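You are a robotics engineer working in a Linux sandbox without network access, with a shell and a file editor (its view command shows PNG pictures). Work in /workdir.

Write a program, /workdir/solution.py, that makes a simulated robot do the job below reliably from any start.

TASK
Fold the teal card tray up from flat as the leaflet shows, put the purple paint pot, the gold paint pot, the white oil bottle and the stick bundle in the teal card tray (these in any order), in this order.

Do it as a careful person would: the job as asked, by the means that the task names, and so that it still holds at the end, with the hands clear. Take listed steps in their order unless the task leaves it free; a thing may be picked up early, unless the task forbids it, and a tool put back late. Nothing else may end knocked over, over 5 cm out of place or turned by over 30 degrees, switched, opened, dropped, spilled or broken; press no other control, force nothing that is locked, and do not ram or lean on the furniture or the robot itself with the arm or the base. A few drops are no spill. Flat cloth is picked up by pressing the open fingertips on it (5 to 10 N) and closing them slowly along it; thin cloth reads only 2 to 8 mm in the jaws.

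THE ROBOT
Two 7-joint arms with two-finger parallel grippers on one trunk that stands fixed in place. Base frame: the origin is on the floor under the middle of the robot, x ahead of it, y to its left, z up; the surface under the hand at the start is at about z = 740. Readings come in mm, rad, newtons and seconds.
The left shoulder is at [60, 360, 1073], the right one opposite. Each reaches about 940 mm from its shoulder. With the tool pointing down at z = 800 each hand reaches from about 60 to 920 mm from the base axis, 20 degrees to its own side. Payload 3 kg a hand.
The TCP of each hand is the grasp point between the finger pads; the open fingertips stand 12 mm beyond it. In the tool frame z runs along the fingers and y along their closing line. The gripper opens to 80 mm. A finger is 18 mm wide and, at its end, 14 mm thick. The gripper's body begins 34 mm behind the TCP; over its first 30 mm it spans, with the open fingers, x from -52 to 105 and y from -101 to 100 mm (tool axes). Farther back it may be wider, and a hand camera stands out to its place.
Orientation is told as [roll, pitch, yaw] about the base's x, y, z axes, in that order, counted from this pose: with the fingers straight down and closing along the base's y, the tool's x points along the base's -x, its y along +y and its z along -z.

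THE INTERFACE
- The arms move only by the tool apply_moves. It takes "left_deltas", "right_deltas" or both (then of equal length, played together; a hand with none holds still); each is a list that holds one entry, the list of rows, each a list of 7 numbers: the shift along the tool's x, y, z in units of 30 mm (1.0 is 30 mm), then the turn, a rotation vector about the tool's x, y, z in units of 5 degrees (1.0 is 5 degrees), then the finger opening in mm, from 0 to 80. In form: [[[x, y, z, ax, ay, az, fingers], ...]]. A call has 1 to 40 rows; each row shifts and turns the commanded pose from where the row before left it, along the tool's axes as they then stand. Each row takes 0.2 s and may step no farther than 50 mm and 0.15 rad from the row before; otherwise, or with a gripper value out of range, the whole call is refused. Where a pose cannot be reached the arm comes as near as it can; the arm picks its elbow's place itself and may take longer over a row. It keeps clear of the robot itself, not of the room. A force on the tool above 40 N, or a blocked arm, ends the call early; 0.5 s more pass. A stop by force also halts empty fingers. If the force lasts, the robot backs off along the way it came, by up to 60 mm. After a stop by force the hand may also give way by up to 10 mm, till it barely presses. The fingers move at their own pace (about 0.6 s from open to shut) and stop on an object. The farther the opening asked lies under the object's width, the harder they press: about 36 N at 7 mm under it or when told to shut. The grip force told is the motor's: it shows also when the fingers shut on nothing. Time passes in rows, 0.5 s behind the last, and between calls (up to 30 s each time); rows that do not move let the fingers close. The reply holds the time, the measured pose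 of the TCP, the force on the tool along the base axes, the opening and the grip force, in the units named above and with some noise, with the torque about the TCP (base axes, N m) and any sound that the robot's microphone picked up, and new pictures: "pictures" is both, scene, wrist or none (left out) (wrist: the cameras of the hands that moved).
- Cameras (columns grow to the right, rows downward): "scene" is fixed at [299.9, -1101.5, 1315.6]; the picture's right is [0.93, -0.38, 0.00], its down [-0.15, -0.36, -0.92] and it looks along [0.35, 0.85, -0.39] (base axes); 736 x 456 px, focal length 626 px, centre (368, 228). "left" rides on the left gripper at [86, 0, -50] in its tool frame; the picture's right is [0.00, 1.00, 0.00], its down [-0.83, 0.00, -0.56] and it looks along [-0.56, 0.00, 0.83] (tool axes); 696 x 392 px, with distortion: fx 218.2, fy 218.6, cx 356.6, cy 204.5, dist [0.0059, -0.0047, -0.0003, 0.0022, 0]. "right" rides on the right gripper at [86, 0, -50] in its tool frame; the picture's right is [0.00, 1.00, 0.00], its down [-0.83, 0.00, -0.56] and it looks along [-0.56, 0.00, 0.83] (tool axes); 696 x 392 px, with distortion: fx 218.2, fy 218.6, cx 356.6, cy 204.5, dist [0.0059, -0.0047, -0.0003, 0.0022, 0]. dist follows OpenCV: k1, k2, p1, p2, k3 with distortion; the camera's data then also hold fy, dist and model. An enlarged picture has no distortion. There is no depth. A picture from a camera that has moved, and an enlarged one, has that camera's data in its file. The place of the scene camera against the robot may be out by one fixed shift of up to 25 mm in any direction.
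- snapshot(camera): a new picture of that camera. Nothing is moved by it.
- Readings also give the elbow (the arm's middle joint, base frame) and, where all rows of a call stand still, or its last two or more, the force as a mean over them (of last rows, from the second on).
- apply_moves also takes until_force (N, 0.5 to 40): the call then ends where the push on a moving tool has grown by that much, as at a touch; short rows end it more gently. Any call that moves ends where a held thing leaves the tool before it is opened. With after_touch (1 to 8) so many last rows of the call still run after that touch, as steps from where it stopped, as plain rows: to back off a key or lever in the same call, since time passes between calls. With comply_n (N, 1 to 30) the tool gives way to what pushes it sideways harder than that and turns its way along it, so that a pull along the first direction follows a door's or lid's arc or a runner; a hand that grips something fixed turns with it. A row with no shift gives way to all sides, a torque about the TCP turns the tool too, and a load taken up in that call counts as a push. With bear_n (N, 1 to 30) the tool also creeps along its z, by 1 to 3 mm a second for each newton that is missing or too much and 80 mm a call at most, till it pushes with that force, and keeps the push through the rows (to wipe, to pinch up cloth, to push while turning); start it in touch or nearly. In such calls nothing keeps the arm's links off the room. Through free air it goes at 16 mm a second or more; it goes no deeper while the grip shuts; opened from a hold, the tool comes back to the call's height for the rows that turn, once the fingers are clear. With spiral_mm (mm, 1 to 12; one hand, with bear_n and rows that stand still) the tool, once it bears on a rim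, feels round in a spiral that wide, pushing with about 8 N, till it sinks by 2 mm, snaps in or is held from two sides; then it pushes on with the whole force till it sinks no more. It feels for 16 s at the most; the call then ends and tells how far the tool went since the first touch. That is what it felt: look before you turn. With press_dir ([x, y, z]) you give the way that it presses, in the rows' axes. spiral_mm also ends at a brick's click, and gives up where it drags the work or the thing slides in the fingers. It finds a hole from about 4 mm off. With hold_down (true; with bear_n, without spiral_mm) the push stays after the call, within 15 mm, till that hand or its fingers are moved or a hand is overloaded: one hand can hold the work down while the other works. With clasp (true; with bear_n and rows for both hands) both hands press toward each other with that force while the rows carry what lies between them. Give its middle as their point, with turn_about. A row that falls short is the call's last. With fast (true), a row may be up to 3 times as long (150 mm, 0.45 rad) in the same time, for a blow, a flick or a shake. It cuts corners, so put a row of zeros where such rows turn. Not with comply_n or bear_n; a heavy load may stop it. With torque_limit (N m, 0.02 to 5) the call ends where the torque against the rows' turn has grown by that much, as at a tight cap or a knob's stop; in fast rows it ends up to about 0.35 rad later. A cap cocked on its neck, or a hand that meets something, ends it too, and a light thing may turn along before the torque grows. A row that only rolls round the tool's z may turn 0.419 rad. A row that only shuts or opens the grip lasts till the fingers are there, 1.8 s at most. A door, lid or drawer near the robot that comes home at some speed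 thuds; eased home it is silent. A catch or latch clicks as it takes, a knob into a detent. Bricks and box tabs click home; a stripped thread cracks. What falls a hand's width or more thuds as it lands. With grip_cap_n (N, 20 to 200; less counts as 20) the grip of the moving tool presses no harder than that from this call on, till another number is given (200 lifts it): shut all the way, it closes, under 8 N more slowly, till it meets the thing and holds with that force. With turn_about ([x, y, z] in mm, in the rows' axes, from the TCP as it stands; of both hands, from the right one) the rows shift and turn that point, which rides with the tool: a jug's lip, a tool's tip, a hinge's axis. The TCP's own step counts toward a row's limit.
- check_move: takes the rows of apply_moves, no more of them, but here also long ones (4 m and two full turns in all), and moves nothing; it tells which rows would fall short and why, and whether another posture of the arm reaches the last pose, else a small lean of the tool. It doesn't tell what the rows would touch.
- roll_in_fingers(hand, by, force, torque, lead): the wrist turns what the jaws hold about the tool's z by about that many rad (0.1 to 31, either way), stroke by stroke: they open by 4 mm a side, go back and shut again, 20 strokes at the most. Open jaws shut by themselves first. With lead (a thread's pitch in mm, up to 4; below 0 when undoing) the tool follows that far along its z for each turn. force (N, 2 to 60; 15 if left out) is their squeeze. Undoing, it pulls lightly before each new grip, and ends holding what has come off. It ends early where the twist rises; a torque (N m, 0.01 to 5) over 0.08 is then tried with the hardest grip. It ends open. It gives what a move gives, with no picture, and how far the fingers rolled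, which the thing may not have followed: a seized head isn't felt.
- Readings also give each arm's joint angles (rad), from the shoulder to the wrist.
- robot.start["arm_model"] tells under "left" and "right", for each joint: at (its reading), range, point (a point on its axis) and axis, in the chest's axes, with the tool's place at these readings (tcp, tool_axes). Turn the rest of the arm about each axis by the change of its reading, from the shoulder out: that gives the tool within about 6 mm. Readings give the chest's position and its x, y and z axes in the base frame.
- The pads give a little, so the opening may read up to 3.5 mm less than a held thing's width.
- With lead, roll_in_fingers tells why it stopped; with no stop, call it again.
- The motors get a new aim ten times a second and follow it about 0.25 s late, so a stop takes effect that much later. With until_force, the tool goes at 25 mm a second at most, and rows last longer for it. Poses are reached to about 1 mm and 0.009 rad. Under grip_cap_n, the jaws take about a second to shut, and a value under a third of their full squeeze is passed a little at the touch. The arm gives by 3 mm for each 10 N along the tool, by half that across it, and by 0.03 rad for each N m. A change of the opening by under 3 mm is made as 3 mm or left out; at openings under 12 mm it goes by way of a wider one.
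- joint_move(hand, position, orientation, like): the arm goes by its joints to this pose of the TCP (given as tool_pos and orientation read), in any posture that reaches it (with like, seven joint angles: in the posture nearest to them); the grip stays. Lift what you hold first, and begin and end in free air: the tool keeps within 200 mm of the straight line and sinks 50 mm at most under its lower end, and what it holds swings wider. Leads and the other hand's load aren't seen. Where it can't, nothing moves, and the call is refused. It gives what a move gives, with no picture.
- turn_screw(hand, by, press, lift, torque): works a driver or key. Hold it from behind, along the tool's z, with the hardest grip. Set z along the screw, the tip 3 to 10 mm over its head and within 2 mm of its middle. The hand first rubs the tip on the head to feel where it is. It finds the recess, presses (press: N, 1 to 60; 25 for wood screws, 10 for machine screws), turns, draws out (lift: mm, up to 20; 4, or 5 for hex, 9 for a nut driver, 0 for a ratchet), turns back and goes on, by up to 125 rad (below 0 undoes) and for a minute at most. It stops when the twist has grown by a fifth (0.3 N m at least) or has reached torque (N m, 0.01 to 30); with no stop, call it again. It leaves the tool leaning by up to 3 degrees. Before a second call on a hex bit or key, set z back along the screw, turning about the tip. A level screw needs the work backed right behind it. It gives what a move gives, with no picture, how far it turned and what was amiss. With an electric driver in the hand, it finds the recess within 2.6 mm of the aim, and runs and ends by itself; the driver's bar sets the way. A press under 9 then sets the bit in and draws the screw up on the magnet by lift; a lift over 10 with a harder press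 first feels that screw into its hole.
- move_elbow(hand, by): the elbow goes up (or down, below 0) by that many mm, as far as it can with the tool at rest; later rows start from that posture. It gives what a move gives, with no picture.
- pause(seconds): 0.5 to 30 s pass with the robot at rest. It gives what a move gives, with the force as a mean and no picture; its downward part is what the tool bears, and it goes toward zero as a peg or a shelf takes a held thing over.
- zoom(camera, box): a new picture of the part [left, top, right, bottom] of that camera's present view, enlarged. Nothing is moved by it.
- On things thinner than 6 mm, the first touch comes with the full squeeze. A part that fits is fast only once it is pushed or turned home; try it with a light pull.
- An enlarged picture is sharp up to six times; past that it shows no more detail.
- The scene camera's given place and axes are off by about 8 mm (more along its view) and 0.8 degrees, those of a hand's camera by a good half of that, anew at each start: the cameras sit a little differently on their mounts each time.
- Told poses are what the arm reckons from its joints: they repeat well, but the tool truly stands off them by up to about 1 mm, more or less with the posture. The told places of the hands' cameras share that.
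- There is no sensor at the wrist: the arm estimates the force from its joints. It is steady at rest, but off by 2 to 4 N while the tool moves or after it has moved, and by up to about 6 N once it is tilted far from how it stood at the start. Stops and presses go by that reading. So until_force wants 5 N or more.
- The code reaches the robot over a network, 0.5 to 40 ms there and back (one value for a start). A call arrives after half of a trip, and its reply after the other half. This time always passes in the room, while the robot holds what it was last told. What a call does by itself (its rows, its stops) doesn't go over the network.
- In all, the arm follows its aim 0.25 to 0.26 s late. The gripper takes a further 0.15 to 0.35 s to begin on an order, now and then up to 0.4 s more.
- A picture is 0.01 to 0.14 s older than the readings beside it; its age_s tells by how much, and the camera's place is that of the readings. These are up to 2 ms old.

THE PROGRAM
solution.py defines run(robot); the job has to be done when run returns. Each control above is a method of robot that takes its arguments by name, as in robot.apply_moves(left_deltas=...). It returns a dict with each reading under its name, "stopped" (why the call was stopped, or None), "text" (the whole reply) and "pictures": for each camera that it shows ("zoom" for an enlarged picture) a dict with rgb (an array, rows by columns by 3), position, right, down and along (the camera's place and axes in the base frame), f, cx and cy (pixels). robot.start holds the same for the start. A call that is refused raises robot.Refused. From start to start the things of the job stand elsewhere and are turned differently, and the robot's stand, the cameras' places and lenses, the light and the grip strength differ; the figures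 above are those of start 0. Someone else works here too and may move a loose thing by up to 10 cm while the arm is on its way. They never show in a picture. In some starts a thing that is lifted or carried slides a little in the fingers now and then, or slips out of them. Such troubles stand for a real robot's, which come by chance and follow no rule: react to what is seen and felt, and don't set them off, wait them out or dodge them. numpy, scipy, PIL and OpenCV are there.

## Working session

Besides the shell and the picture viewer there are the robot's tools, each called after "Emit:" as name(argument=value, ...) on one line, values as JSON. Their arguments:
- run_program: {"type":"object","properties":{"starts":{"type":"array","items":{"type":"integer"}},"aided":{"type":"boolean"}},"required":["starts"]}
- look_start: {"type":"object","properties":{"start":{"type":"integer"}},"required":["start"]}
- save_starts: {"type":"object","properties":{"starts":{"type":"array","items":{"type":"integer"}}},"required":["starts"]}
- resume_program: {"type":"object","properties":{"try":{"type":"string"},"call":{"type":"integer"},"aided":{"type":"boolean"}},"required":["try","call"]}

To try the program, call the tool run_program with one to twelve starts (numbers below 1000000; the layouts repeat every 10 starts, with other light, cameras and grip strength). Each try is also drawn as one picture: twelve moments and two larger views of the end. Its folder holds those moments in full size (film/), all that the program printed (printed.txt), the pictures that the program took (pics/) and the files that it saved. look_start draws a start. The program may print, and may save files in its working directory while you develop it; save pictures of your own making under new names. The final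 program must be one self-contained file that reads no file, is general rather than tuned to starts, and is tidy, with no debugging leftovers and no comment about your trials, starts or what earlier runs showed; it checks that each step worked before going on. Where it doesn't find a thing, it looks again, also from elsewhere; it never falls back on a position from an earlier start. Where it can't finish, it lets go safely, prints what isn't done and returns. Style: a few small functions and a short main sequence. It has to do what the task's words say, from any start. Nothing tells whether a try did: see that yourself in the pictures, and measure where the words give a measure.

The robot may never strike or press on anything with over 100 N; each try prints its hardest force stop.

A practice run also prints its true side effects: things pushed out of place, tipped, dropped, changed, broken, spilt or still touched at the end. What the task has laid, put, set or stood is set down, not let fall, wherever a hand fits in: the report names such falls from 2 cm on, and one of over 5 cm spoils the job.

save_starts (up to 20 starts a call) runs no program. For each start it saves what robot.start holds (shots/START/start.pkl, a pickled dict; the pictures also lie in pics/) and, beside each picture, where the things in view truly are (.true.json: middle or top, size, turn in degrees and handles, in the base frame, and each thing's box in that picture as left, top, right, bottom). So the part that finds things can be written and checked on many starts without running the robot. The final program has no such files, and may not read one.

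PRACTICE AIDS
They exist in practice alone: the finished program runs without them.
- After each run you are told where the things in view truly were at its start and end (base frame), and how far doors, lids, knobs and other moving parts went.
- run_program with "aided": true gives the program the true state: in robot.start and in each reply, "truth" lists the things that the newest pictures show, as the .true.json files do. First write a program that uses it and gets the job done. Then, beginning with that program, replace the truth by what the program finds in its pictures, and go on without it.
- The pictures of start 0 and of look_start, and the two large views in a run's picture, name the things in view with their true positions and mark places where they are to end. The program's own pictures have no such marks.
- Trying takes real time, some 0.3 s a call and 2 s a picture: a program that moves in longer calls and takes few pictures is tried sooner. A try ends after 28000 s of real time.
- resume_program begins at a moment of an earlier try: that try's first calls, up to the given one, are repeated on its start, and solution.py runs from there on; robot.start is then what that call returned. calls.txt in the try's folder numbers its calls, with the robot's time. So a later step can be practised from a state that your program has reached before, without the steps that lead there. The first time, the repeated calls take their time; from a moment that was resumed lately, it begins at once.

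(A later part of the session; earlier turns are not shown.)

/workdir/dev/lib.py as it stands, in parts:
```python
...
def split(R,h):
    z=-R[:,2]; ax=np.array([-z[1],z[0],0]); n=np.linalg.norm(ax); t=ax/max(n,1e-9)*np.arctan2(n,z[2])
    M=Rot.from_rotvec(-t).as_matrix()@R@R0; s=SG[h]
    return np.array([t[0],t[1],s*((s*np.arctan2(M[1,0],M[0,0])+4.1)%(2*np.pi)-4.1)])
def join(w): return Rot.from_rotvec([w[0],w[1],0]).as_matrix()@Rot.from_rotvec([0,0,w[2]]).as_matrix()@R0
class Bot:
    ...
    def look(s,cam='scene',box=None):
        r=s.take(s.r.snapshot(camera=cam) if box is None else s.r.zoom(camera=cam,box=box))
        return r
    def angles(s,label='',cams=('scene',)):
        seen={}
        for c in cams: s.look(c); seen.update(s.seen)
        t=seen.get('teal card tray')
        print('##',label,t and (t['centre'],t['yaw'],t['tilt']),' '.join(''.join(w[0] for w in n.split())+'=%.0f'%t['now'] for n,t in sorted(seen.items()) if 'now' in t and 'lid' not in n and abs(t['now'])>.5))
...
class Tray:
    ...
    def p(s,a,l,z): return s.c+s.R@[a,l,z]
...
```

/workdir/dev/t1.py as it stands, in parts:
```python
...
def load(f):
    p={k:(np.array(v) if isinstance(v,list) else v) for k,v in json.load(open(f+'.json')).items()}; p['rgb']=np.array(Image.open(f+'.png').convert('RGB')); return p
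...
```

View /workdir/pics/a.png

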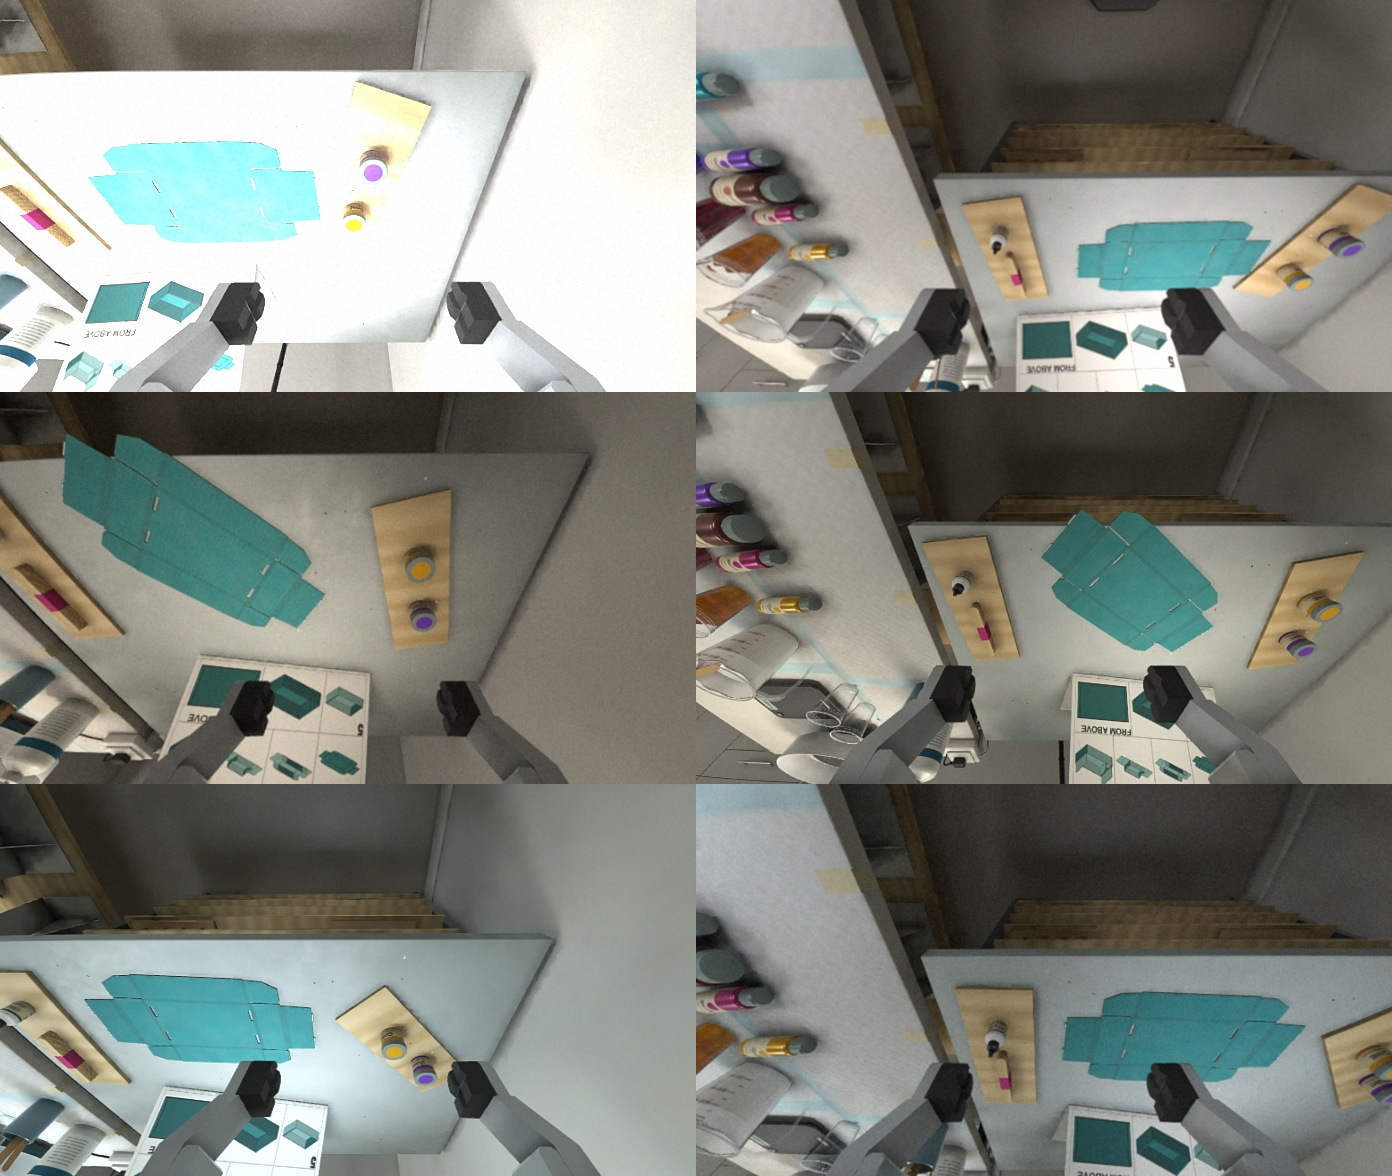

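```bash
mkdir -p /workdir/dev/src; cd /workdir/dev/src; cat > 1_head.py <<'E'
"""Fold the roll-end card tray up from its flat blank, then load it.

The blank is slid to the table's edge so that a finger can get under its flaps. One hand
holds it while the other over-bends each crease, as card springs back. After every step a
model of the tray is fitted to the hand cameras' pictures to tell where it is and how far
each crease is folded. Lengths are in mm and angles in degrees.
"""
import itertools

import cv2
import numpy as np
from scipy.spatial.transform import Rotation

TABLE = 740.0
X, Y, UP = np.eye(3)
SIDE = {"left": 1, "right": -1}
OTHER = {"left": "right", "right": "left"}
NEAR, FAR = -1, 1

# The blank: half sizes between creases, then the panels' lengths.
CARD, HALF_WIDTH, HALF_LENGTH, EAR_CREASE = 3.0, 61.5, 98.0, 94.5
WALL, OUTER, TOP, INNER = 50.5, 53.0, 7.0, 49.0
EAR = [(2, 0), (48.5, 0), (46.5, 31), (33, 55.5), (6, 55.5), (2, 51.5)]


class Trouble(Exception):
    """A step went wrong; it may be tried again after a new look."""


class GiveUp(Exception):
    """A step could not be done."""


def rot(axis, degrees):
    return Rotation.from_rotvec(axis * degrees, degrees=True).as_matrix()


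def heading(degrees):
    return np.array([np.cos(np.radians(degrees)), np.sin(np.radians(degrees))])


E
cat > 2_tray.py <<'E'
# ---------------------------------------------------------------- the tray

class Tray:
    """Place and crease angles of the tray. Its axes run across (away from the robot), along
    (to the left) and up. Creases are named (kind, across side, along side)."""

    CREASES = ([("wall", a, 0) for a in (-1, 1)]
               + [("ear", a, s) for a in (-1, 1) for s in (-1, 1)]
               + [(kind, 0, s) for kind in ("end", "roll") for s in (-1, 1)])

    def __init__(self, centre, yaw, angles=None):
        self.centre, self.yaw = np.array(centre[:2], float), yaw
        self.angles = dict.fromkeys(self.CREASES, 0.0) | (angles or {})
        self.axes = rot(UP, yaw)

    def at(self, across, along, up):
        return np.r_[self.centre, TABLE] + self.axes @ [across, along, up]

    def local(self, point):
        return (point - self.at(0, 0, 0)) @ self.axes

    def moved(self, centre, yaw):
        return Tray(centre, yaw, self.angles)

    def folded(self, angles):
        return Tray(self.centre, self.yaw, self.angles | angles)

    def reversed(self):
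        return Tray(self.centre, self.yaw, {(k, -a, -s): v for (k, a, s), v in self.angles.items()})

    def numbers(self):
        return np.r_[self.centre, self.yaw, [self.angles[c] for c in self.CREASES]]

    @classmethod
    def of(cls, numbers):
        return cls(numbers[:2], numbers[2], dict(zip(cls.CREASES, numbers[3:])))

    def panels(self):
        """(origin, two axes, outline, bare top edges) of every panel, in the tray's axes."""
        def box(length, half, far_half):
            return [(0, -half), (length, -far_half), (length, far_half), (0, half)]

        middle = CARD / 2 * UP
        yield middle - HALF_WIDTH * X, X, Y, box(2 * HALF_WIDTH, HALF_LENGTH, HALF_LENGTH), []
        for a in (-1, 1):
            cos, sin = heading(self.angles["wall", a, 0])
            crease, rise, inward = middle + a * HALF_WIDTH * X, a * cos * X + sin * UP, cos * UP - a * sin * X
            yield crease, rise, Y, box(WALL, EAR_CREASE, EAR_CREASE), [1] * (sin > 0.7)
            for s in (-1, 1):
                bare = sin > 0.7 and self.angles["roll", 0, s] < 60
                out = heading(self.angles["ear", a, s]) @ [s * Y, inward]
                yield crease + s * EAR_CREASE * Y, rise, out, EAR, [1, 2] * int(bare)
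        for s in (-1, 1):
            crease, angle = middle + s * HALF_LENGTH * Y, self.angles["end", 0, s]
            for length, *halves in ((OUTER, 61.5, 61.5), (TOP, 61.5, 57.5), (INNER, 57.5, 54.5)):
                out = heading(angle) @ [s * Y, UP]
                yield crease, out, X, box(length, *halves), []
                crease, angle = crease + length * out, angle + self.angles["roll", 0, s] / 2

    def surfaces(self):
        """The teal faces and the bare cut edges that show from above, as polygons."""
        faces, edges, base = [], [], self.at(0, 0, 0)
        for origin, u, v, outline, bare in self.panels():
            sheet, lift = origin + np.array(outline) @ [u, v], CARD / 2 * np.cross(u, v)
            front, back = (base + (sheet + d) @ self.axes.T for d in (lift, -lift))
            faces += [front, back]
            edges += [np.array([front[i], front[i + 1], back[i + 1], back[i]]) for i in bare]
        return faces, edges


E
cat > 3_see.py <<'E'
# ---------------------------------------------------------------- seeing

class View:
    """A hand camera's picture. `mount` corrects the camera's told place: a shift and a turn."""

    CLEAR_ROWS = 275  # the fingers fill the rows below

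    def __init__(self, picture, mount):
        self.picture, self.mount = picture, mount
        rgb = picture["rgb"][:self.CLEAR_ROWS].astype(np.float32)
        light, spread = rgb.mean(2), np.ptp(rgb, axis=2)
        grey = rgb[(spread < 0.3 * light) & (light >= np.percentile(light, 60))]
        self.white = np.median(grey, 0) if len(grey) else np.full(3, 160.0)
        self.rgb = (rgb / self.white).astype(np.float32)

    def camera(self):
        axes = np.array([self.picture[k] for k in ("right", "down", "along")])
        turn = Rotation.from_rotvec(self.mount[3:], degrees=True).as_matrix()
        return self.picture["position"] + self.mount[:3] @ axes, turn @ axes

    def project(self, points):
        p, (eye, axes) = self.picture, self.camera()
        local = (points - eye) @ axes.T
        x, y = (np.clip(local[..., i] / np.maximum(local[..., 2], 1), -2.2, 2.2) for i in (0, 1))
        k1, k2, p1, p2, k3 = p.get("dist", np.zeros(5))
        r = np.minimum(x * x + y * y, 3.6)
        k = 1 + r * (k1 + r * (k2 + r * k3))
        x, y = x * k + 2 * p1 * x * y + p2 * (r + 2 * x * x), y * k + p1 * (r + 2 * y * y) + 2 * p2 * x * y
        return np.stack([x * p["f"] + p["cx"], y * p.get("fy", p["f"]) + p["cy"]], -1) - 0.5

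    def plan(self, image, xs, ys, z):
        """The image as a map of the level z, with rows xs and columns ys; NaN where unseen."""
        grid = np.stack(np.broadcast_arrays(xs[:, None], ys[None, :], z), -1)
        return cv2.remap(image, self.project(grid).astype(np.float32), None, cv2.INTER_LINEAR,
                         borderValue=[np.nan] * 3)

    def tealness(self):
        cyan = self.rgb[..., 1:].mean(2)
        return (cyan - self.rgb[..., 0]) / (cyan + 0.06)


def largest_patch(mask):
    _, labels, stats, _ = cv2.connectedComponentsWithStats(mask.astype(np.uint8))
    return labels == 1 + np.argmax(stats[1:, cv2.CC_STAT_AREA]) if len(stats) > 1 else mask


class Silhouette:
    """The card as one view shows it, to be compared with drawings of the model."""

    FINE = 3

    def __init__(self, view):
        self.view, teal = view, view.tealness()
        rough = cv2.GaussianBlur(teal, None, 1.5) > 0.22
        patch = largest_patch(cv2.morphologyEx(rough.astype(np.uint8), cv2.MORPH_CLOSE, np.ones((5, 5))))
        if patch.sum() < 2000:
            raise Trouble("the tray is not in sight")
        soft = np.clip(teal / np.percentile(teal[patch], 35) * 1.3 - 0.2, 0, 1)
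        soft *= cv2.dilate(patch.astype(np.uint8), np.ones((7, 7)))
        x, y, w, h = cv2.boundingRect(patch.astype(np.uint8))
        self.corner = np.maximum([x - 40, y - 40], 0)
        self.seen = soft[self.corner[1]:y + h + 40, self.corner[0]:x + w + 40].astype(np.float32)
        self.patch = patch

    def draw(self, surfaces):
        height, width = self.seen.shape
        canvas = np.zeros((height * self.FINE, width * self.FINE), np.uint8)
        for polygons, shade in zip(surfaces, (255, 0)):
            if polygons:
                pixels = (self.view.project(np.vstack(polygons)) - self.corner + 0.5) * self.FINE - 0.5
                for outline in np.split(np.int32(np.round(pixels * 16)), np.cumsum([len(p) for p in polygons])[:-1]):
                    cv2.fillConvexPoly(canvas, outline, shade, shift=4)
        return cv2.resize(canvas, (width, height), interpolation=cv2.INTER_AREA) / np.float32(255)

    def mismatch(self, surfaces, blur):
        thin = int(blur)
        return cv2.GaussianBlur(self.draw(surfaces) - self.seen, None, blur)[::thin, ::thin].ravel() * thin

    def centre(self):
        xs, ys = np.arange(400.0, 1000, 4), np.arange(-560.0, 560, 4)
        rows, columns = np.nonzero(self.view.plan(self.patch.astype(np.float32), xs, ys, TABLE + 10) > 0.5)
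        if not len(rows):
            raise Trouble("the tray is not on the table")
        return np.array([xs[rows].mean(), ys[columns].mean()])


def mismatch(shapes, tray, blur):
    surfaces = tray.surfaces()
    return np.concatenate([shape.mismatch(surfaces, blur) for shape in shapes])


def misfit(shapes, tray):
    """The share of the card's picture that the model does not explain."""
    return np.sum(mismatch(shapes, tray, 2) ** 2) / sum(shape.seen.sum() for shape in shapes)


def solve(residual, guess, step, spread, rounds):
    """Gauss-Newton. Each unknown is drawn to its guess within its spread; no spread fixes it."""
    x, free = guess.copy(), np.flatnonzero(spread)
    pull = 2 / spread[free] ** 2
    for _ in range(rounds):
        slopes = np.array([(residual(x + d) - residual(x - d)) / (2 * step[i])
                           for i, d in zip(free, np.diag(step)[free])])
        change = np.linalg.solve(slopes @ slopes.T + np.diag(pull), slopes @ residual(x) + pull * (x - guess)[free])
        x[free] -= change
        if np.all(abs(change) < 0.15 * step[free]):
            break
    return x


def refine(shapes, tray, blur, crease_spread):
    step, spread = np.r_[1, 1, 0.4, [2] * 10] * blur / 2, np.r_[99, 99, 99, [crease_spread] * 10]
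    return Tray.of(solve(lambda x: mismatch(shapes, Tray.of(x), blur), tray.numbers(), step, spread, 8))


def fit_tray(shapes, expected, doubtful=()):
    """Fit the model to the silhouettes, trying every angle of the creases in doubt."""
    def best(trays, blur):
        return min(trays, key=lambda tray: np.sum(mismatch(shapes, tray, blur) ** 2))

    def variants(tray, spacing):
        ranges = [np.arange(0, 181 if c[0] == "roll" else 111, spacing * len(doubtful) ** 2) for c in doubtful]
        return [tray.folded(dict(zip(doubtful, angles))) for angles in itertools.product(*ranges)]

    centre = np.mean([shape.centre() for shape in shapes], 0)
    turned = [expected.moved(centre, yaw) for yaw in range(-90, 90, 10)]
    tray = refine(shapes, best([expected] + turned, 8), 8, 0)
    for blur, spacing in ((4, 8), (2, 4)):
        other = best(variants(tray, spacing), blur)
        tray = best([refine(shapes, tray, blur, 0), refine(shapes, other, blur, 0)], blur)
    tray = refine(shapes, tray, 1.2, 4)
    if misfit(shapes, tray) > 0.03:
        raise Trouble("the card does not look like the tray")
    return tray


def fit_mounts(shapes, tray, mounts):
    """Correct both cameras' mounts in place from several views of the flat blank."""
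    def residual(x):
        mounts[:] = x[3:].reshape(mounts.shape)
        return mismatch(shapes, tray.moved(x[:2], x[2]), blur)

    x = np.r_[tray.centre, tray.yaw, np.zeros(12)]
    step, spread = np.r_[1, 1, 0.4, ([1] * 3 + [0.25] * 3) * 2], np.r_[99, 99, 99, ([4] * 3 + [0.5] * 3) * 2]
    for blur in (5, 1.5):
        x = solve(residual, x, step * blur / 2, spread, 8)
    residual(x)
    return tray.moved(x[:2], x[2])


def table_edge(views, tray):
    """The x of the table's near edge as a line in y: where the bright top first ends."""
    xs, ys, found = np.arange(tray.centre[0], 400, -1), np.arange(-400.0, 401, 10), []
    for view in views:
        plan = view.plan(view.rgb, xs, ys, TABLE)
        light = cv2.blur(plan.mean(2), (1, 3))
        drop = np.nan_to_num((light[:-6] - light[6:]) / (light[:-6] + 0.05))
        plain = np.ptp(plan, axis=2)[:-6] < 0.2 * light[:-6]
        top = cv2.erode((plain & (light[:-6] > 0.45)).astype(np.uint8), np.ones((9, 1)), anchor=(0, 8))
        for column, y in enumerate(ys):
            for row in np.flatnonzero(top[:, column] * drop[:, column] > 0.25)[:1]:
                found.append((y, xs[row + np.argmax(drop[row:row + 5, column]) + 3]))
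    if len(found) < 25:
        raise Trouble("the table's edge is not in sight")
    y, x = np.array(found).T
    lines = [np.polyfit(y[[i, j]], x[[i, j]], 1) for i in range(0, len(y), 3) for j in range(0, i, 3) if abs(y[i] - y[j]) > 150]
    on_line = max((abs(np.polyval(line, y) - x) < 3 for line in lines if abs(line[0]) < 0.3), key=np.sum)
    return np.polyfit(y[on_line], x[on_line], 1)


def free_lane(views, tray, edge):
    """The y midway between whatever stands left and right of the blank near the table's edge."""
    xs, ys = np.arange(edge + 15, edge + 230, 3), np.arange(-480.0, 481, 3)
    taken = np.zeros(len(ys), bool)
    for view in views:
        red, _, blue = np.moveaxis(view.plan(view.rgb, xs, ys, TABLE + 9), 2, 0)
        warm = (red - blue > 0.25 * red).astype(np.uint8)
        taken |= cv2.morphologyEx(warm, cv2.MORPH_OPEN, np.ones((5, 4))).any(0)
    left = min(ys[taken & (ys > tray.centre[1] + 100)], default=300)
    right = max(ys[taken & (ys < tray.centre[1] - 100)], default=-300)
    return np.clip((left + right) / 2, -70, 70)


E
cd ..; cat > t5.py <<'E'
import sys,time,pickle,json
exec(''.join(open(f'src/{n}.py').read() for n in('1_head','2_tray','3_see')))
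np.set_printoptions(precision=1,suppress=True,linewidth=160)
for k in [0,1,2,6,110,113,222,223,224,225]:
    S=pickle.load(open(f'../shots/{k}/start.pkl','rb')); t={}
    for c in('scene','left','right'): t.update({x['name']:x for x in json.load(open(f'../shots/{k}/pics/000_{c}.true.json'))['things']})
    t0=time.time(); m=np.zeros((2,6)); V=[View(S['pictures'][h],m[i]) for i,h in enumerate(SIDE)]
    try:
        sh=[Silhouette(V[0])]
        T=fit_tray(sh,Tray([720,0],0)); e=table_edge(V,T)
        print(k,T.numbers(),t['teal card tray']['centre'],t['teal card tray']['yaw']%180-90,'%.4f'%misfit(sh,T),e*[57,1],free_lane(V,T,e[1]),'%.1fs'%(time.time()-t0))
    except Trouble as e: print(k,e)
E
python3 t5.py
```

```text
Traceback (most recent call last):
  File "/workdir/dev/t5.py", line 10, in <module>
    T=fit_tray(sh,Tray([720,0],0)); e=table_edge(V,T)
  File "<string>", line 238, in fit_tray
  File "<string>", line 230, in best
  File "<string>", line 230, in <lambda>
  File "<string>", line 199, in mismatch
  File "<string>", line 104, in surfaces
  File "<string>", line 89, in panels
TypeError: can't multiply sequence by non-int of type 'numpy.bool'
```

```bash
cd /workdir/dev; sed -i 's/\[1\] \* (sin > 0.7)/[1] if sin > 0.7 else []/; s/\[1, 2\] \* int(bare)/[1, 2] if bare else []/' src/2_tray.py; python3 t5.py
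```

```text
0 [710.2  -2.3 -24.9   6.4  15.2  10.2   1.4   6.9   1.9   9.4   5.7  -4.1   0.1] [717.0, -1.0, 741.0] -25.0 0.0038 [ -0.1 553.5] -28.5 0.6s
1 [734.4 -50.7   4.4   0.9  -1.    0.7   0.1  -0.2   0.6   0.    0.8   0.4  -0.5] [745.0, -54.0, 741.0] 4.0 0.0022 [  0.3 540.9] -3.0 0.3s
2 [695.9 -42.6 -38.2  -1.5  -5.1  -2.7  -0.5  -2.6  -1.2  -3.2  -1.8   0.7  -0.6] [696.0, -51.0, 741.0] -39.0 0.0033 [  0.5 543.5] -27.0 0.6s
6 [738.4  18.6 -14.4  -0.8   0.1   0.    0.1  -0.8   0.7  -0.4   0.6  -0.1  -0.2] [733.0, 10.0, 741.0] -14.0 0.0014 [  0.1 555.4] 13.5 0.3s
110 [716.7   2.  -24.8  -1.9  -2.7  -2.4   0.2  -1.9   0.5  -2.6  -0.8   1.7   0.4] [717.0, -1.0, 741.0] -25.0 0.0024 [  0.1 545.6] -9.0 0.5s
113 [764.6   0.2   1.3   2.7   1.1   4.1  -0.    2.5   0.2   2.5   1.4   0.4  -1.1] [766.0, 4.0, 741.0] 1.0 0.0016 [  0.3 549.8] -33.0 0.4s
222 [708.4 -50.1 -38.4   0.9   3.7   1.8   0.6  -0.3   1.4   0.8   2.2  -0.4   0.6] [696.0, -51.0, 741.0] -39.0 0.0034 [  0.2 551. ] -43.5 0.5s
223 [761.5   0.2   1.1   0.    5.1   8.2  -0.3   3.8   0.3   4.9   1.3  -0.8  -1.3] [766.0, 4.0, 741.0] 1.0 0.0043 [ -0.4 549.5] -19.5 0.4s
224 [729.8 -56.3  -2.7  -0.4  -0.4  -0.3   0.5  -0.6   0.2  -0.4   0.4  -0.2  -0.6] [730.0, -63.0, 741.0] -3.0 0.0010 [  0.  551.1] -51.0 0.4s
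225 [724.   36.5 -15.1  -1.5  -2.4  -1.2  -0.4   0.4  -1.   -0.7  -1.4   0.8   0.1] [726.0, 32.0, 741.0] -16.0 0.0027 [ -0.3 549.5] -34.5 0.4s
```

```bash
cd /workdir/dev/src; cat > 4_items.py <<'E'
# ---------------------------------------------------------------- the things to put in

@dataclass
class Item:
    name: str
    colour: Callable  # marks the pixels of the item's coloured mark
    radius: float     # of a disc that the mark covers
    mark: float       # height of the mark over the item's foot
    width: float
    grip: float       # height of the TCP over the item's foot
    place: tuple      # in the tray: across, along
    across: bool      # whether the jaws close across the tray there
    long: bool = False


def purple(r, g, b):
    return (b > 1.45 * g) & (r > 1.1 * g) & (b > 1.1 * r) & (b > 0.2)


def gold(r, g, b):
    return (b < 0.33 * r) & (g > 0.55 * r) & (r > 0.6)


def magenta(r, g, b):
    return (r > 1.7 * g) & (b > 1.2 * g) & (r > b) & (r > 0.25)


def black(r, g, b):
    return (np.maximum(g, b) < 0.3) & (r < 0.3) & (r > 0.65 * g)


ITEMS = [Item("stick bundle", magenta, 8, 20, 18, 22, (17, 0), True, long=True),
         Item("purple paint pot", purple, 14, 44, 46, 36, (-29, -45), False),
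         Item("gold paint pot", gold, 14, 44, 46, 36, (-29, 45), False),
         Item("white oil bottle", black, 7, 52, 32, 35, (-15, 0), True)]


def spot_mark(view, item, xs, ys, foot):
    """The middle of the item's mark and its direction on the level of the mark, or None."""
    plan = view.plan(view.rgb, xs, ys, foot + item.mark)
    mask = item.colour(*np.moveaxis(plan, 2, 0)).astype(np.float32)
    span = np.hypot(*np.mgrid[-24:25, -24:25])
    disc, ring = span <= item.radius, (span > item.radius + 3) & (span <= item.radius + 7)
    score = cv2.filter2D(mask, -1, disc / disc.sum() - 0.5 * ring / ring.sum())
    peak = np.unravel_index(np.argmax(score), score.shape)
    if score[peak] < 0.55:
        return None
    reach = np.hypot(*np.meshgrid(xs - xs[peak[0]], ys - ys[peak[1]], indexing="ij"))
    rows, columns = np.nonzero(largest_patch(mask * (reach < (45 if item.long else item.radius + 5 + 6 * (item.radius < 10))) > 0))
    points = np.column_stack([xs[rows], ys[columns]])
    axis = np.linalg.eigh(np.cov(points.T))[1][:, 1]
    return np.r_[points.mean(0), foot + item.mark], np.degrees(np.arctan(axis[1] / (axis[0] or 1e-9)))


def crossing(eyes, points):
    """Where the sight lines from the eyes through the points meet, and by how much they miss."""
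    lines = [(p - e) / np.linalg.norm(p - e) for e, p in zip(eyes, points)]
    off = [np.eye(3) - np.outer(line, line) for line in lines]
    point = np.linalg.solve(sum(off), sum(m @ e for m, e in zip(off, eyes)))
    return point, max(np.linalg.norm(m @ (point - e)) for m, e in zip(off, eyes))


E
cat > 5_arms.py <<'E'
# ---------------------------------------------------------------- moving

DOWN = np.diag([-1.0, 1, -1])
FINGERTIP = np.array([[i * x, j * 14, z] for i in (-1, 1) for j in (-1, 1) for x, z in ((5, 12), (7.8, 10.8), (9, 8))])
ALONG, ACROSS = 0, -90  # twists of the hand: jaws closing along the tray, or across it with the camera outward


def tool(hand, yaw, twist, lean=0, pitch=0):
    """Tool axes over a tray turned by yaw. The hand leans to its own side and pitches forward."""
    s = SIDE[hand]
    return rot(UP, yaw) @ rot(Y, -pitch) @ rot(X, -s * lean) @ rot(UP, s * twist) @ DOWN


def touching(point, axes, push):
    """The TCP at which the shut fingertips, pushing that way, just touch the point."""
    corners = FINGERTIP @ axes.T
    depth = corners @ push
    lead = np.average(corners, 0, np.exp((depth - depth.max()) / 1.5))
    return point - lead - push * (depth.max() - lead @ push)


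def tilt_and_twist(hand, axes):
    """Tool axes as three numbers in which a straight line keeps within the wrist's range."""
    tilt = Rotation.align_vectors([axes[:, 2]], [-UP])[0]
    flat, s = tilt.inv().as_matrix() @ axes @ DOWN, SIDE[hand]
    return np.r_[tilt.as_rotvec()[:2], s * ((s * np.arctan2(flat[1, 0], flat[0, 0]) + 4.1) % (2 * np.pi) - 4.1)]


def axes_of(numbers):
    return (Rotation.from_rotvec([*numbers[:2], 0]) * Rotation.from_rotvec(numbers[2] * UP)).as_matrix() @ DOWN


class Arm:
    """One arm, moved through waypoints (TCP, tool axes, opening); None keeps what is."""

    def __init__(self, robot, hand):
        self.robot, self.hand, self.side, self.reply = robot, hand, SIDE[hand], robot.start
        self.opening, self.clicks = 80.0, 0
        self.settle()

    def read(self, name):
        return np.array(self.reply[f"{self.hand}_{name}"])

    def settle(self):
        self.position = self.read("tool_pos")
        self.axes = Rotation.from_euler("xyz", self.read("orientation")).as_matrix() @ DOWN

    def rows_to(self, step, position=None, axes=None, opening=None):
        shift = np.zeros(3) if position is None else position - self.position
        first, last = (tilt_and_twist(self.hand, m) for m in (self.axes, self.axes if axes is None else axes))
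        count = max(1, int(np.ceil(max(np.linalg.norm(shift) / step, np.linalg.norm(last - first) / min(0.12, step / 60)))))
        self.opening = self.opening if opening is None else float(opening)
        for row in range(1, count + 1):
            following = axes_of(first + (last - first) * row / count)
            turn = Rotation.from_matrix(self.axes.T @ following).as_rotvec(degrees=True)
            yield [*(self.axes.T @ shift / count / 30).tolist(), *(turn / 5).tolist(), self.opening]
            self.position, self.axes = self.position + shift / count, following

    def move(self, *waypoints, step=30, still=0, **options):
        """Returns whether an until_force touch ended the move; any other stop is Trouble."""
        rows = [row for waypoint in waypoints for row in self.rows_to(step, *waypoint)]
        rows += [[0.0] * 6 + [self.opening]] * still
        for first in range(0, len(rows), 40):
            self.reply = self.robot.apply_moves(**{f"{self.hand}_deltas": [rows[first:first + 40]]}, **options)
            self.clicks += sum(line.count("click") for line in self.reply["text"].splitlines() if "heard" in line)
            stopped, short = self.reply["stopped"], "out of reach" in self.reply["text"]
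            if stopped or short:
                self.settle()
                if "until_force" in options and not short and "force" in stopped:
                    return True
                raise Trouble(f"the {self.hand} hand stopped: {stopped or 'out of reach'}")
        return False

    def shift(self, offset, **options):
        return self.move((self.position + offset,), **options)

    def jaws(self, opening):
        self.move((None, None, opening), still=4)
        return float(self.read("width"))

    def rise(self, height):
        if self.position[2] < TABLE + height:
            self.move((np.r_[self.position[:2], TABLE + height],))

    def come_down(self, position, axes, opening, last=45):
        """Travel clear of everything, then feel the last stretch down."""
        self.rise(140)
        self.move((np.r_[position[:2], max(TABLE + 140, position[2] + last)], axes, opening), (position + last * UP,))
        if self.move((position,), step=5, still=1, until_force=10):
            raise Trouble(f"the {self.hand} hand met something on its way down")

    def withdraw(self):
        """Leave whatever the fingers hold or push."""
        self.jaws(min(80, float(self.read("width")) + 12))
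        self.shift(-50 * self.axes[:, 2], step=10)
        self.rise(140)


E
cat > 6_job.py <<'E'
# ---------------------------------------------------------------- the workbench

class Bench:
    """The two arms and what they know of the table."""

    def __init__(self, robot):
        self.robot = robot
        self.arms = {hand: Arm(robot, hand) for hand in SIDE}
        self.mounts = np.zeros((2, 6))
        self.tray = Tray([720, 0], 0)
        self.station = None  # where the tray is worked on, overhanging the table's edge

    def pair(self, s):
        """The arm on side s, and the other."""
        return (self.arms["left"], self.arms["right"])[::s]

    def view(self, arm):
        for _ in range(3):
            picture = self.robot.snapshot(camera=arm.hand)["pictures"][arm.hand]
            if 50 < np.percentile(picture["rgb"].mean(2), 75) < 245:
                break
        return View(picture, self.mounts[list(SIDE).index(arm.hand)])

    def stand_by(self, arm, back=40, height=215):
        arm.rise(140)
        spot = np.r_[np.clip(self.tray.centre, [540, -120], [790, 120]), TABLE] + [-back, arm.side * 185, height]
        arm.move((spot, tool(arm.hand, 0, ALONG, 15), 80), still=1)

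    def survey(self, *doubtful):
        """Clear the hands away and find the tray, from other places too if need be."""
        for back, height in ((40, 215), (70, 300), (-20, 330)):
            for arm in sorted(self.arms.values(), key=lambda arm: -arm.position[2]):
                self.stand_by(arm, back, height)
            self.views = [self.view(arm) for arm in self.arms.values()]
            try:
                self.tray = fit_tray([Silhouette(view) for view in self.views], self.tray, doubtful)
                return self.tray
            except Trouble as trouble:
                print(f"{trouble}; looking again")
        raise GiveUp("the tray cannot be made out")

    def attempt(self, what, done, act, doubtful=(), tries=4):
        """Act and look again until the tray shows that the step is done."""
        for count in range(tries):
            if done():
                return
            try:
                act(count)
            except Trouble as trouble:
                print(f"{what}: {trouble}")
                self.let_go()
            self.survey(*doubtful)
        if not done():
            raise GiveUp(f"could not {what}")

    def let_go(self):
        for arm in sorted(self.arms.values(), key=lambda arm: abs(arm.read("gripper_force")) * (arm.read("width") > 1)):
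            with contextlib.suppress(Trouble):
                if arm.position[2] < TABLE + 140:
                    arm.withdraw()

    def at(self, place, slack):
        return np.linalg.norm((self.tray.centre - place.centre) * [1, 0.4]) < slack and abs(self.tray.yaw - place.yaw) < slack / 2


def get_bearings(bench):
    """Calibrate the hand cameras on the flat blank and choose the station at the table's edge."""
    for _ in range(3):
        bench.survey()
        views = list(bench.views) if bench.survey() else []
        views = list(bench.views)
        for arm in bench.arms.values():
            for twist, along in ((-90, 110), (-170, 90)):
                spot = np.r_[np.minimum(bench.tray.centre, [740, 99]), TABLE] + [0, arm.side * along, 260]
                arm.move((spot, tool(arm.hand, 0, twist)), still=1)
                views.append(bench.view(arm))
            bench.stand_by(arm)
        try:
            shapes = [Silhouette(view) for view in views]
            bench.tray = fit_mounts(shapes, Tray(bench.tray.centre, bench.tray.yaw), bench.mounts)
            if max(misfit([shape], bench.tray) for shape in shapes) > 0.02:
                raise Trouble("the views of the blank disagree")
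            edge = table_edge(views, bench.tray)
        except Trouble as trouble:
            print(f"{trouble}; looking again")
            bench.mounts[:] = 0
            continue
        y = free_lane(views, bench.tray, edge[1])
        bench.station = Tray([np.polyval(edge, y) + 33, y], -np.degrees(np.arctan(edge[0])))
        return
    raise GiveUp("the blank and the table's edge cannot be made out")


# ---------------------------------------------------------------- moving the tray

def drag_blank(bench):
    """Slide the flat blank to the station under the open fingertips; it lags, so aim a little past."""
    tray, goal = bench.tray, bench.station
    arm = bench.pair(1 if tray.centre[1] > 0 else -1)[0]
    make_room(bench, arm)
    past = np.clip(0.3 * (goal.centre - tray.centre), -6, 6)
    goal = Tray(goal.centre + past, goal.yaw + np.clip(0.3 * (goal.yaw - tray.yaw), -3, 3))
    arm.come_down(tray.at(0, 0, 21), tool(arm.hand, tray.yaw, ALONG), 80)
    arm.move((tray.at(0, 0, 10.5),), step=2, still=1)
    arm.move((goal.at(0, 0, 10.5), tool(arm.hand, goal.yaw, ALONG)), step=5, still=2)


def make_room(bench, arm):
    """Send the other arm out of this one's way."""
    other = bench.arms[OTHER[arm.hand]]
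    other.rise(140)
    other.move((np.array([560, other.side * 380, TABLE + 230]), tool(other.hand, 0, ALONG)))


def grip_wall(arm, tray, a, along, twist=ACROSS, lean=0):
    """Pinch a raised long wall from above."""
    arm.come_down(tray.at(a * (HALF_WIDTH + 1), along, 30), tool(arm.hand, tray.yaw, twist, lean), 36)
    if not 1.2 < arm.jaws(0) < 6:
        raise Trouble("the wall is not in the fingers")


def hold_wall(bench, arm, a, along, place):
    """Pinch a long wall, slide the tray to the place by it and keep it there."""
    grip_wall(arm, bench.tray, a, along)
    arm.move((place.at(a * HALF_WIDTH, along, 30), tool(arm.hand, place.yaw, ACROSS)), step=6, still=1)
    bench.tray = bench.tray.moved(place.centre, place.yaw)
    return bench.tray


def release(arm, opening=30):
    arm.jaws(opening)
    arm.rise(140)


def slide_tray(bench, place):
    arm = bench.pair(1 if bench.tray.centre[1] > 0 else -1)[0]
    make_room(bench, arm)
    hold_wall(bench, arm, max((FAR, NEAR), key=lambda a: bench.tray.angles["wall", a, 0] > 60), 0, place)
    release(arm)


def turn_round(bench):
    """Carry the blank by its raised wall, just clear of the table, through half a turn."""
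    tray, station = bench.tray, bench.station
    arm = bench.pair(1 if tray.centre[1] > 0 else -1)[0]
    make_room(bench, arm)
    grip_wall(arm, tray, NEAR, 0, -ACROSS, 12)

    def carried(centre, yaw, lift):
        return Tray(centre, yaw).at(-HALF_WIDTH, 0, 30 + lift), tool(arm.hand, yaw, -ACROSS, 12, 0.7 * lift)

    pivot, end = station.centre + [55, 0], station.yaw - arm.side * 180
    try:
        arm.move(carried(tray.centre, tray.yaw, 4), step=10)
        arm.move(*[carried(pivot, yaw, 17) for yaw in np.linspace(tray.yaw, end, 19)], step=12)
    finally:
        turned = np.degrees(tilt_and_twist(arm.hand, arm.axes)[2]) - arm.side * 90
        bench.tray = tray.reversed().moved(station.centre, station.yaw) if abs(turned) > 90 else tray
    arm.move(carried(station.centre, end, 8), carried(station.centre, end, 0), step=6, still=1)
    release(arm)


# ---------------------------------------------------------------- folding

DWELL = 10  # seconds for an over-bent crease to take its set


def push_wall(bench, deepest):
    """One hand pins the floor; a finger of the other sweeps the near wall up from below and over."""
    tray, start = bench.tray, bench.tray.angles["wall", NEAR, 0]
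    pusher, holder = bench.pair(1 if tray.centre[1] > 0 else -1)

    def behind_wall(angle):
        cos, sin = heading(angle)
        axes, push = tool(pusher.hand, tray.yaw, ACROSS, 0, np.clip(100 - angle, 0, 70)), tray.axes @ [sin, 0, cos]
        point = tray.at(-HALF_WIDTH - 42 * cos, pusher.side * 80, CARD / 2 + 42 * sin)
        return touching(point - CARD / 2 * push, axes, push), axes, 0

    first, axes, _ = behind_wall(start - 20)
    outside = first - 26 * tray.axes @ X
    pusher.move((np.r_[first[:2], TABLE + 190] + [0, pusher.side * 60, 0], tool(pusher.hand, tray.yaw, ACROSS, 0, 30), 0))
    holder.come_down(tray.at(12, holder.side * 85, 21), tool(holder.hand, tray.yaw, ALONG, 0, -6), 80)
    holder.shift(-14 * UP, step=2, still=1)
    pusher.move((outside + 60 * UP, axes), (outside,), (first,))
    bench.tray = tray.folded({("wall", NEAR, 0): 84})
    pusher.move(*map(behind_wall, np.linspace(start - 15, deepest, 34)), step=6, still=1)
    bench.robot.pause(seconds=DWELL)
    pusher.move(*map(behind_wall, np.linspace(deepest, 65, 9)), step=10)
    pusher.shift([-15, 0, 100])
    holder.rise(140)


def push_ear(bench, a, s, deepest):
    """One hand holds the wall; the shut fingers of the other sweep its ear into the tray."""
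    (pusher, holder), start = bench.pair(s), bench.tray.angles["ear", a, s]
    tray = hold_wall(bench, holder, a, -s * 70, bench.station)

    def behind_ear(angle):
        cos, sin = heading(angle)
        out, back = np.array([-a * sin, s * cos]), np.array([a * cos, s * sin])
        middle = [a * HALF_WIDTH, s * EAR_CREASE] + 33 * out + (14 * abs(cos) + 9 * abs(sin) + CARD / 2) * back
        return tray.at(*middle, 34), tool(pusher.hand, tray.yaw, ACROSS), 0

    pusher.come_down(*behind_ear(start - 25))
    bench.tray = tray.folded({("ear", a, s): 90})
    pusher.move(*map(behind_ear, np.linspace(start - 20, deepest, 18)), step=8, still=1)
    bench.robot.pause(seconds=DWELL)
    pusher.move(*map(behind_ear, np.linspace(deepest, 65, 9)), step=10)
    pusher.rise(140)
    release(holder)


def raise_end(bench, s):
    """A finger gets under the end flap where it overhangs the table's edge and sweeps it upright."""
    (pusher, holder), start = bench.pair(s), bench.tray.angles["end", 0, s]
    tray = hold_wall(bench, holder, NEAR, -s * 30, bench.station)
    axes = tool(pusher.hand, tray.yaw, ACROSS, 0, 70)

    def behind_flap(angle):
        cos, sin = heading(angle)
        push = tray.axes @ [0, -s * sin, cos]
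        point = tray.at(0, s * (HALF_LENGTH + 40 * cos), CARD / 2 + 40 * sin)
        _, along, up = tray.local(touching(point - CARD / 2 * push, axes, push))
        return tray.at(-57, along, up), axes, 0

    first, front = behind_flap(start - 20)[0], -32 * tray.axes @ X
    pusher.move((first + front + 190 * UP, tool(pusher.hand, tray.yaw, ACROSS, 0, 30), 0),
                (first + front + 60 * UP, axes), (first + front,))
    if pusher.move((first,), step=5, until_force=10):
        raise Trouble("the finger met something on its way under the flap")
    bench.tray = tray.folded({("end", 0, s): 45})
    pusher.move(*map(behind_flap, np.linspace(start - 15, 90, 22)), step=6, still=1)
    bench.robot.pause(seconds=DWELL / 2)
    pusher.move(*map(behind_flap, np.linspace(90, 20, 8)), step=10)
    pusher.shift(front)
    pusher.rise(140)
    release(holder)


def on_inner_wall(end, roll, reach):
    """(along, up) of the point on the inner wall's outer face that lies `reach` from its crease."""
    return ([HALF_LENGTH, CARD / 2] + OUTER * heading(end) + TOP * heading(end + roll / 2)
            + reach * heading(end + roll) + CARD / 2 * heading(end + roll - 90))


def roll_end(bench, s):
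    """The open hand pushes the flap over the ears, straddles the end wall and pinches it shut."""
    worker, holder = bench.pair(s)
    end, roll = (bench.tray.angles[kind, 0, s] for kind in ("end", "roll"))
    tray = hold_wall(bench, holder, FAR, -s * 72, bench.station)
    axes, level = tool(worker.hand, tray.yaw, ALONG), max(92, roll)

    def over(k):
        now = end + (88 - end) * k, roll + (level - roll) * k
        along, up = on_inner_wall(*now, 36) if sum(now) > 90 else on_inner_wall(*now, 47.5) - [0, 11.5]
        return tray.at(0, s * (along + 44), up + 12), axes, 60

    def down(k):
        inside, up = on_inner_wall(88 + 2 * k, level + (160 - level) * k, 26 + 12 * min(1, 2 * k))
        outside = HALF_LENGTH + CARD / 2 + 28 * (1 - k) ** 2 + 1.5
        return tray.at(0, s * (inside + outside) / 2, up + 12), axes, outside - inside

    clear = heading(max(end + roll, 90) - 90)
    worker.come_down(over(0)[0] + 14 * tray.axes @ [0, s * clear[0], clear[1]], axes, 60)
    bench.tray = tray.folded({("end", 0, s): 90, ("roll", 0, s): 180})
    worker.move(*map(over, np.linspace(0, 1, 24)), step=7)
    worker.move(*map(down, np.linspace(0, 1, 18)), step=3, still=2)
    seat_tabs(worker, tray, s)
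    release(holder)


def seat_tabs(arm, tray, s):
    """Pinch the end wall, rock the inner wall down till its tabs click, then press them home."""
    def pinch(height, lean=0):
        return tray.at(0, s * EAR_CREASE, height), tool(arm.hand, tray.yaw, ALONG, lean), 0

    arm.clicks = 0
    for _ in range(3):
        arm.move(pinch(34), step=1.5, still=5)
        if arm.read("width") < 12:
            break
        arm.jaws(24)
    for lean in (-11, -14, -14):
        if arm.clicks < 2 and arm.read("width") < 12:
            arm.move(pinch(29, lean), step=1.5, still=2)
            arm.move(pinch(31), step=2)
    arm.jaws(24)
    arm.rise(90)
    if arm.clicks:
        arm.move((tray.at(0, s * HALF_LENGTH, 76), None, 0), still=4)
        arm.move((tray.at(0, s * HALF_LENGTH, 59),), step=2, still=8)
    arm.rise(140)


def fold_tray(bench):
    def angle(*crease):
        return bench.tray.angles[crease]

    def fold_wall(count):
        if bench.at(bench.station, 8):
            push_wall(bench, 150)
        elif max(angle("wall", a, 0) for a in (NEAR, FAR)) > 60:
            slide_tray(bench, bench.station)
        else:
            drag_blank(bench)

    def close_end(s):
        (raise_end if angle("end", 0, s) < 25 else roll_end)(bench, s)

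    near = [("wall", NEAR, 0)]
    bench.attempt("fold the first long wall up", lambda: angle("wall", NEAR, 0) > 72, fold_wall, near, 10)
    bench.attempt("turn the blank round", lambda: angle("wall", FAR, 0) > 60, lambda _: turn_round(bench), near + [("wall", FAR, 0)])
    bench.attempt("fold the second long wall up", lambda: angle("wall", NEAR, 0) > 72, fold_wall, near, 6)
    for s, a in itertools.product((1, -1), (NEAR, FAR)):
        bench.attempt("fold an ear in", lambda: angle("ear", a, s) > 75,
                      lambda count: push_ear(bench, a, s, 146 + 4 * count), [("ear", a, s)])
    for s in (1, -1):
        bench.attempt("close an end wall", lambda: angle("end", 0, s) > 78 and angle("roll", 0, s) > 160,
                      lambda _: close_end(s), [("end", 0, s), ("roll", 0, s)], 6)
    inboard = Tray(bench.station.at(60, 0, 0), bench.station.yaw)
    bench.attempt("slide the tray onto the table", lambda: bench.at(inboard, 15), lambda _: slide_tray(bench, inboard))


E
cat > 8_run.py <<'E'
def run(robot):
    bench = Bench(robot)
    try:
        get_bearings(bench)
        fold_tray(bench)
    except (GiveUp, Trouble, robot.Refused) as failure:
        print(f"Not done: {failure}")
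        bench.let_go()
E
sed -i 's/^import itertools$/import contextlib\nimport itertools\nfrom dataclasses import dataclass\nfrom typing import Callable/' 1_head.py
cat > ../dbg.py <<'E'


np.set_printoptions(precision=1,suppress=True,linewidth=200)
_run=run; TR={}
class _R:
    def __init__(s,r): s.r=r; s.start=r.start; s.Refused=r.Refused; s.t=0
    def __getattr__(s,n):
        def f(**k):
            r=getattr(s.r,n)(**k); s.t=r.get('t',s.t)
            TR.update({t['name'].replace('teal card tray ',''):t for t in r.get('truth') or []})
            x=' | '.join(l for l in r['text'].split('\n') if 'heard' in l or 'out of reach' in l)
            if x or r.get('stopped'): print(f'   t{s.t:.0f}',str(r.get('stopped') or '')[:150],x[:200])
            return r
        return f
def _truth(b):
    t=TR.get('teal card tray')
    if not t: return ''
    T=Tray(t['centre'],t['yaw']%180-90); A={}
    for n,u in TR.items():
        if 'now' not in u: continue
        a,l,_=T.local(np.array(u['centre'])); a,l=int(np.sign(a)),int(np.sign(l))
        k=('ear',a,l) if 'ear' in n else ('end',0,l) if 'outer' in n else ('roll',0,l) if ('inner' in n or 'top' in n) else ('wall',a,0)
        A[k]=A.get(k,0)+u['now']
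    return 'err %s  true %s'%(b.tray.numbers()[:3]-T.numbers()[:3],' '.join('%.0f'%A.get(c,-99) for c in Tray.CREASES))
_survey=Bench.survey
def survey(b,*d):
    TR.clear(); T=_survey(b,*d)
    print(f't{b.robot.t:.0f}',T.numbers()[:3],' '.join('%.0f'%v for v in T.numbers()[3:]),'fit %.3f'%misfit([Silhouette(v) for v in b.views],T),_truth(b)); return T
Bench.survey=survey
_gb=get_bearings
def get_bearings(b):
    _gb(b); print('cal',b.mounts.ravel(),'station',b.station.numbers()[:3],_truth(b))
def run(robot):
    _run(_R(robot)); print('\n'*1700)
E
cd ..; cat > mk2 <<'E'
#!/bin/bash
cd /workdir/dev; cat src/*.py "$@" > ../solution.py; python3 -m py_compile ../solution.py
E
chmod +x mk2; python3 - <<'E'
s=open('/workdir/dev/src/6_job.py').read()
s=s.replace("""        bench.survey()
        views = list(bench.views) if bench.survey() else []
""","""        bench.survey()
""")
open('/workdir/dev/src/6_job.py','w').write(s)
E
./mk2 dbg.py
```

```text
(no output)
```

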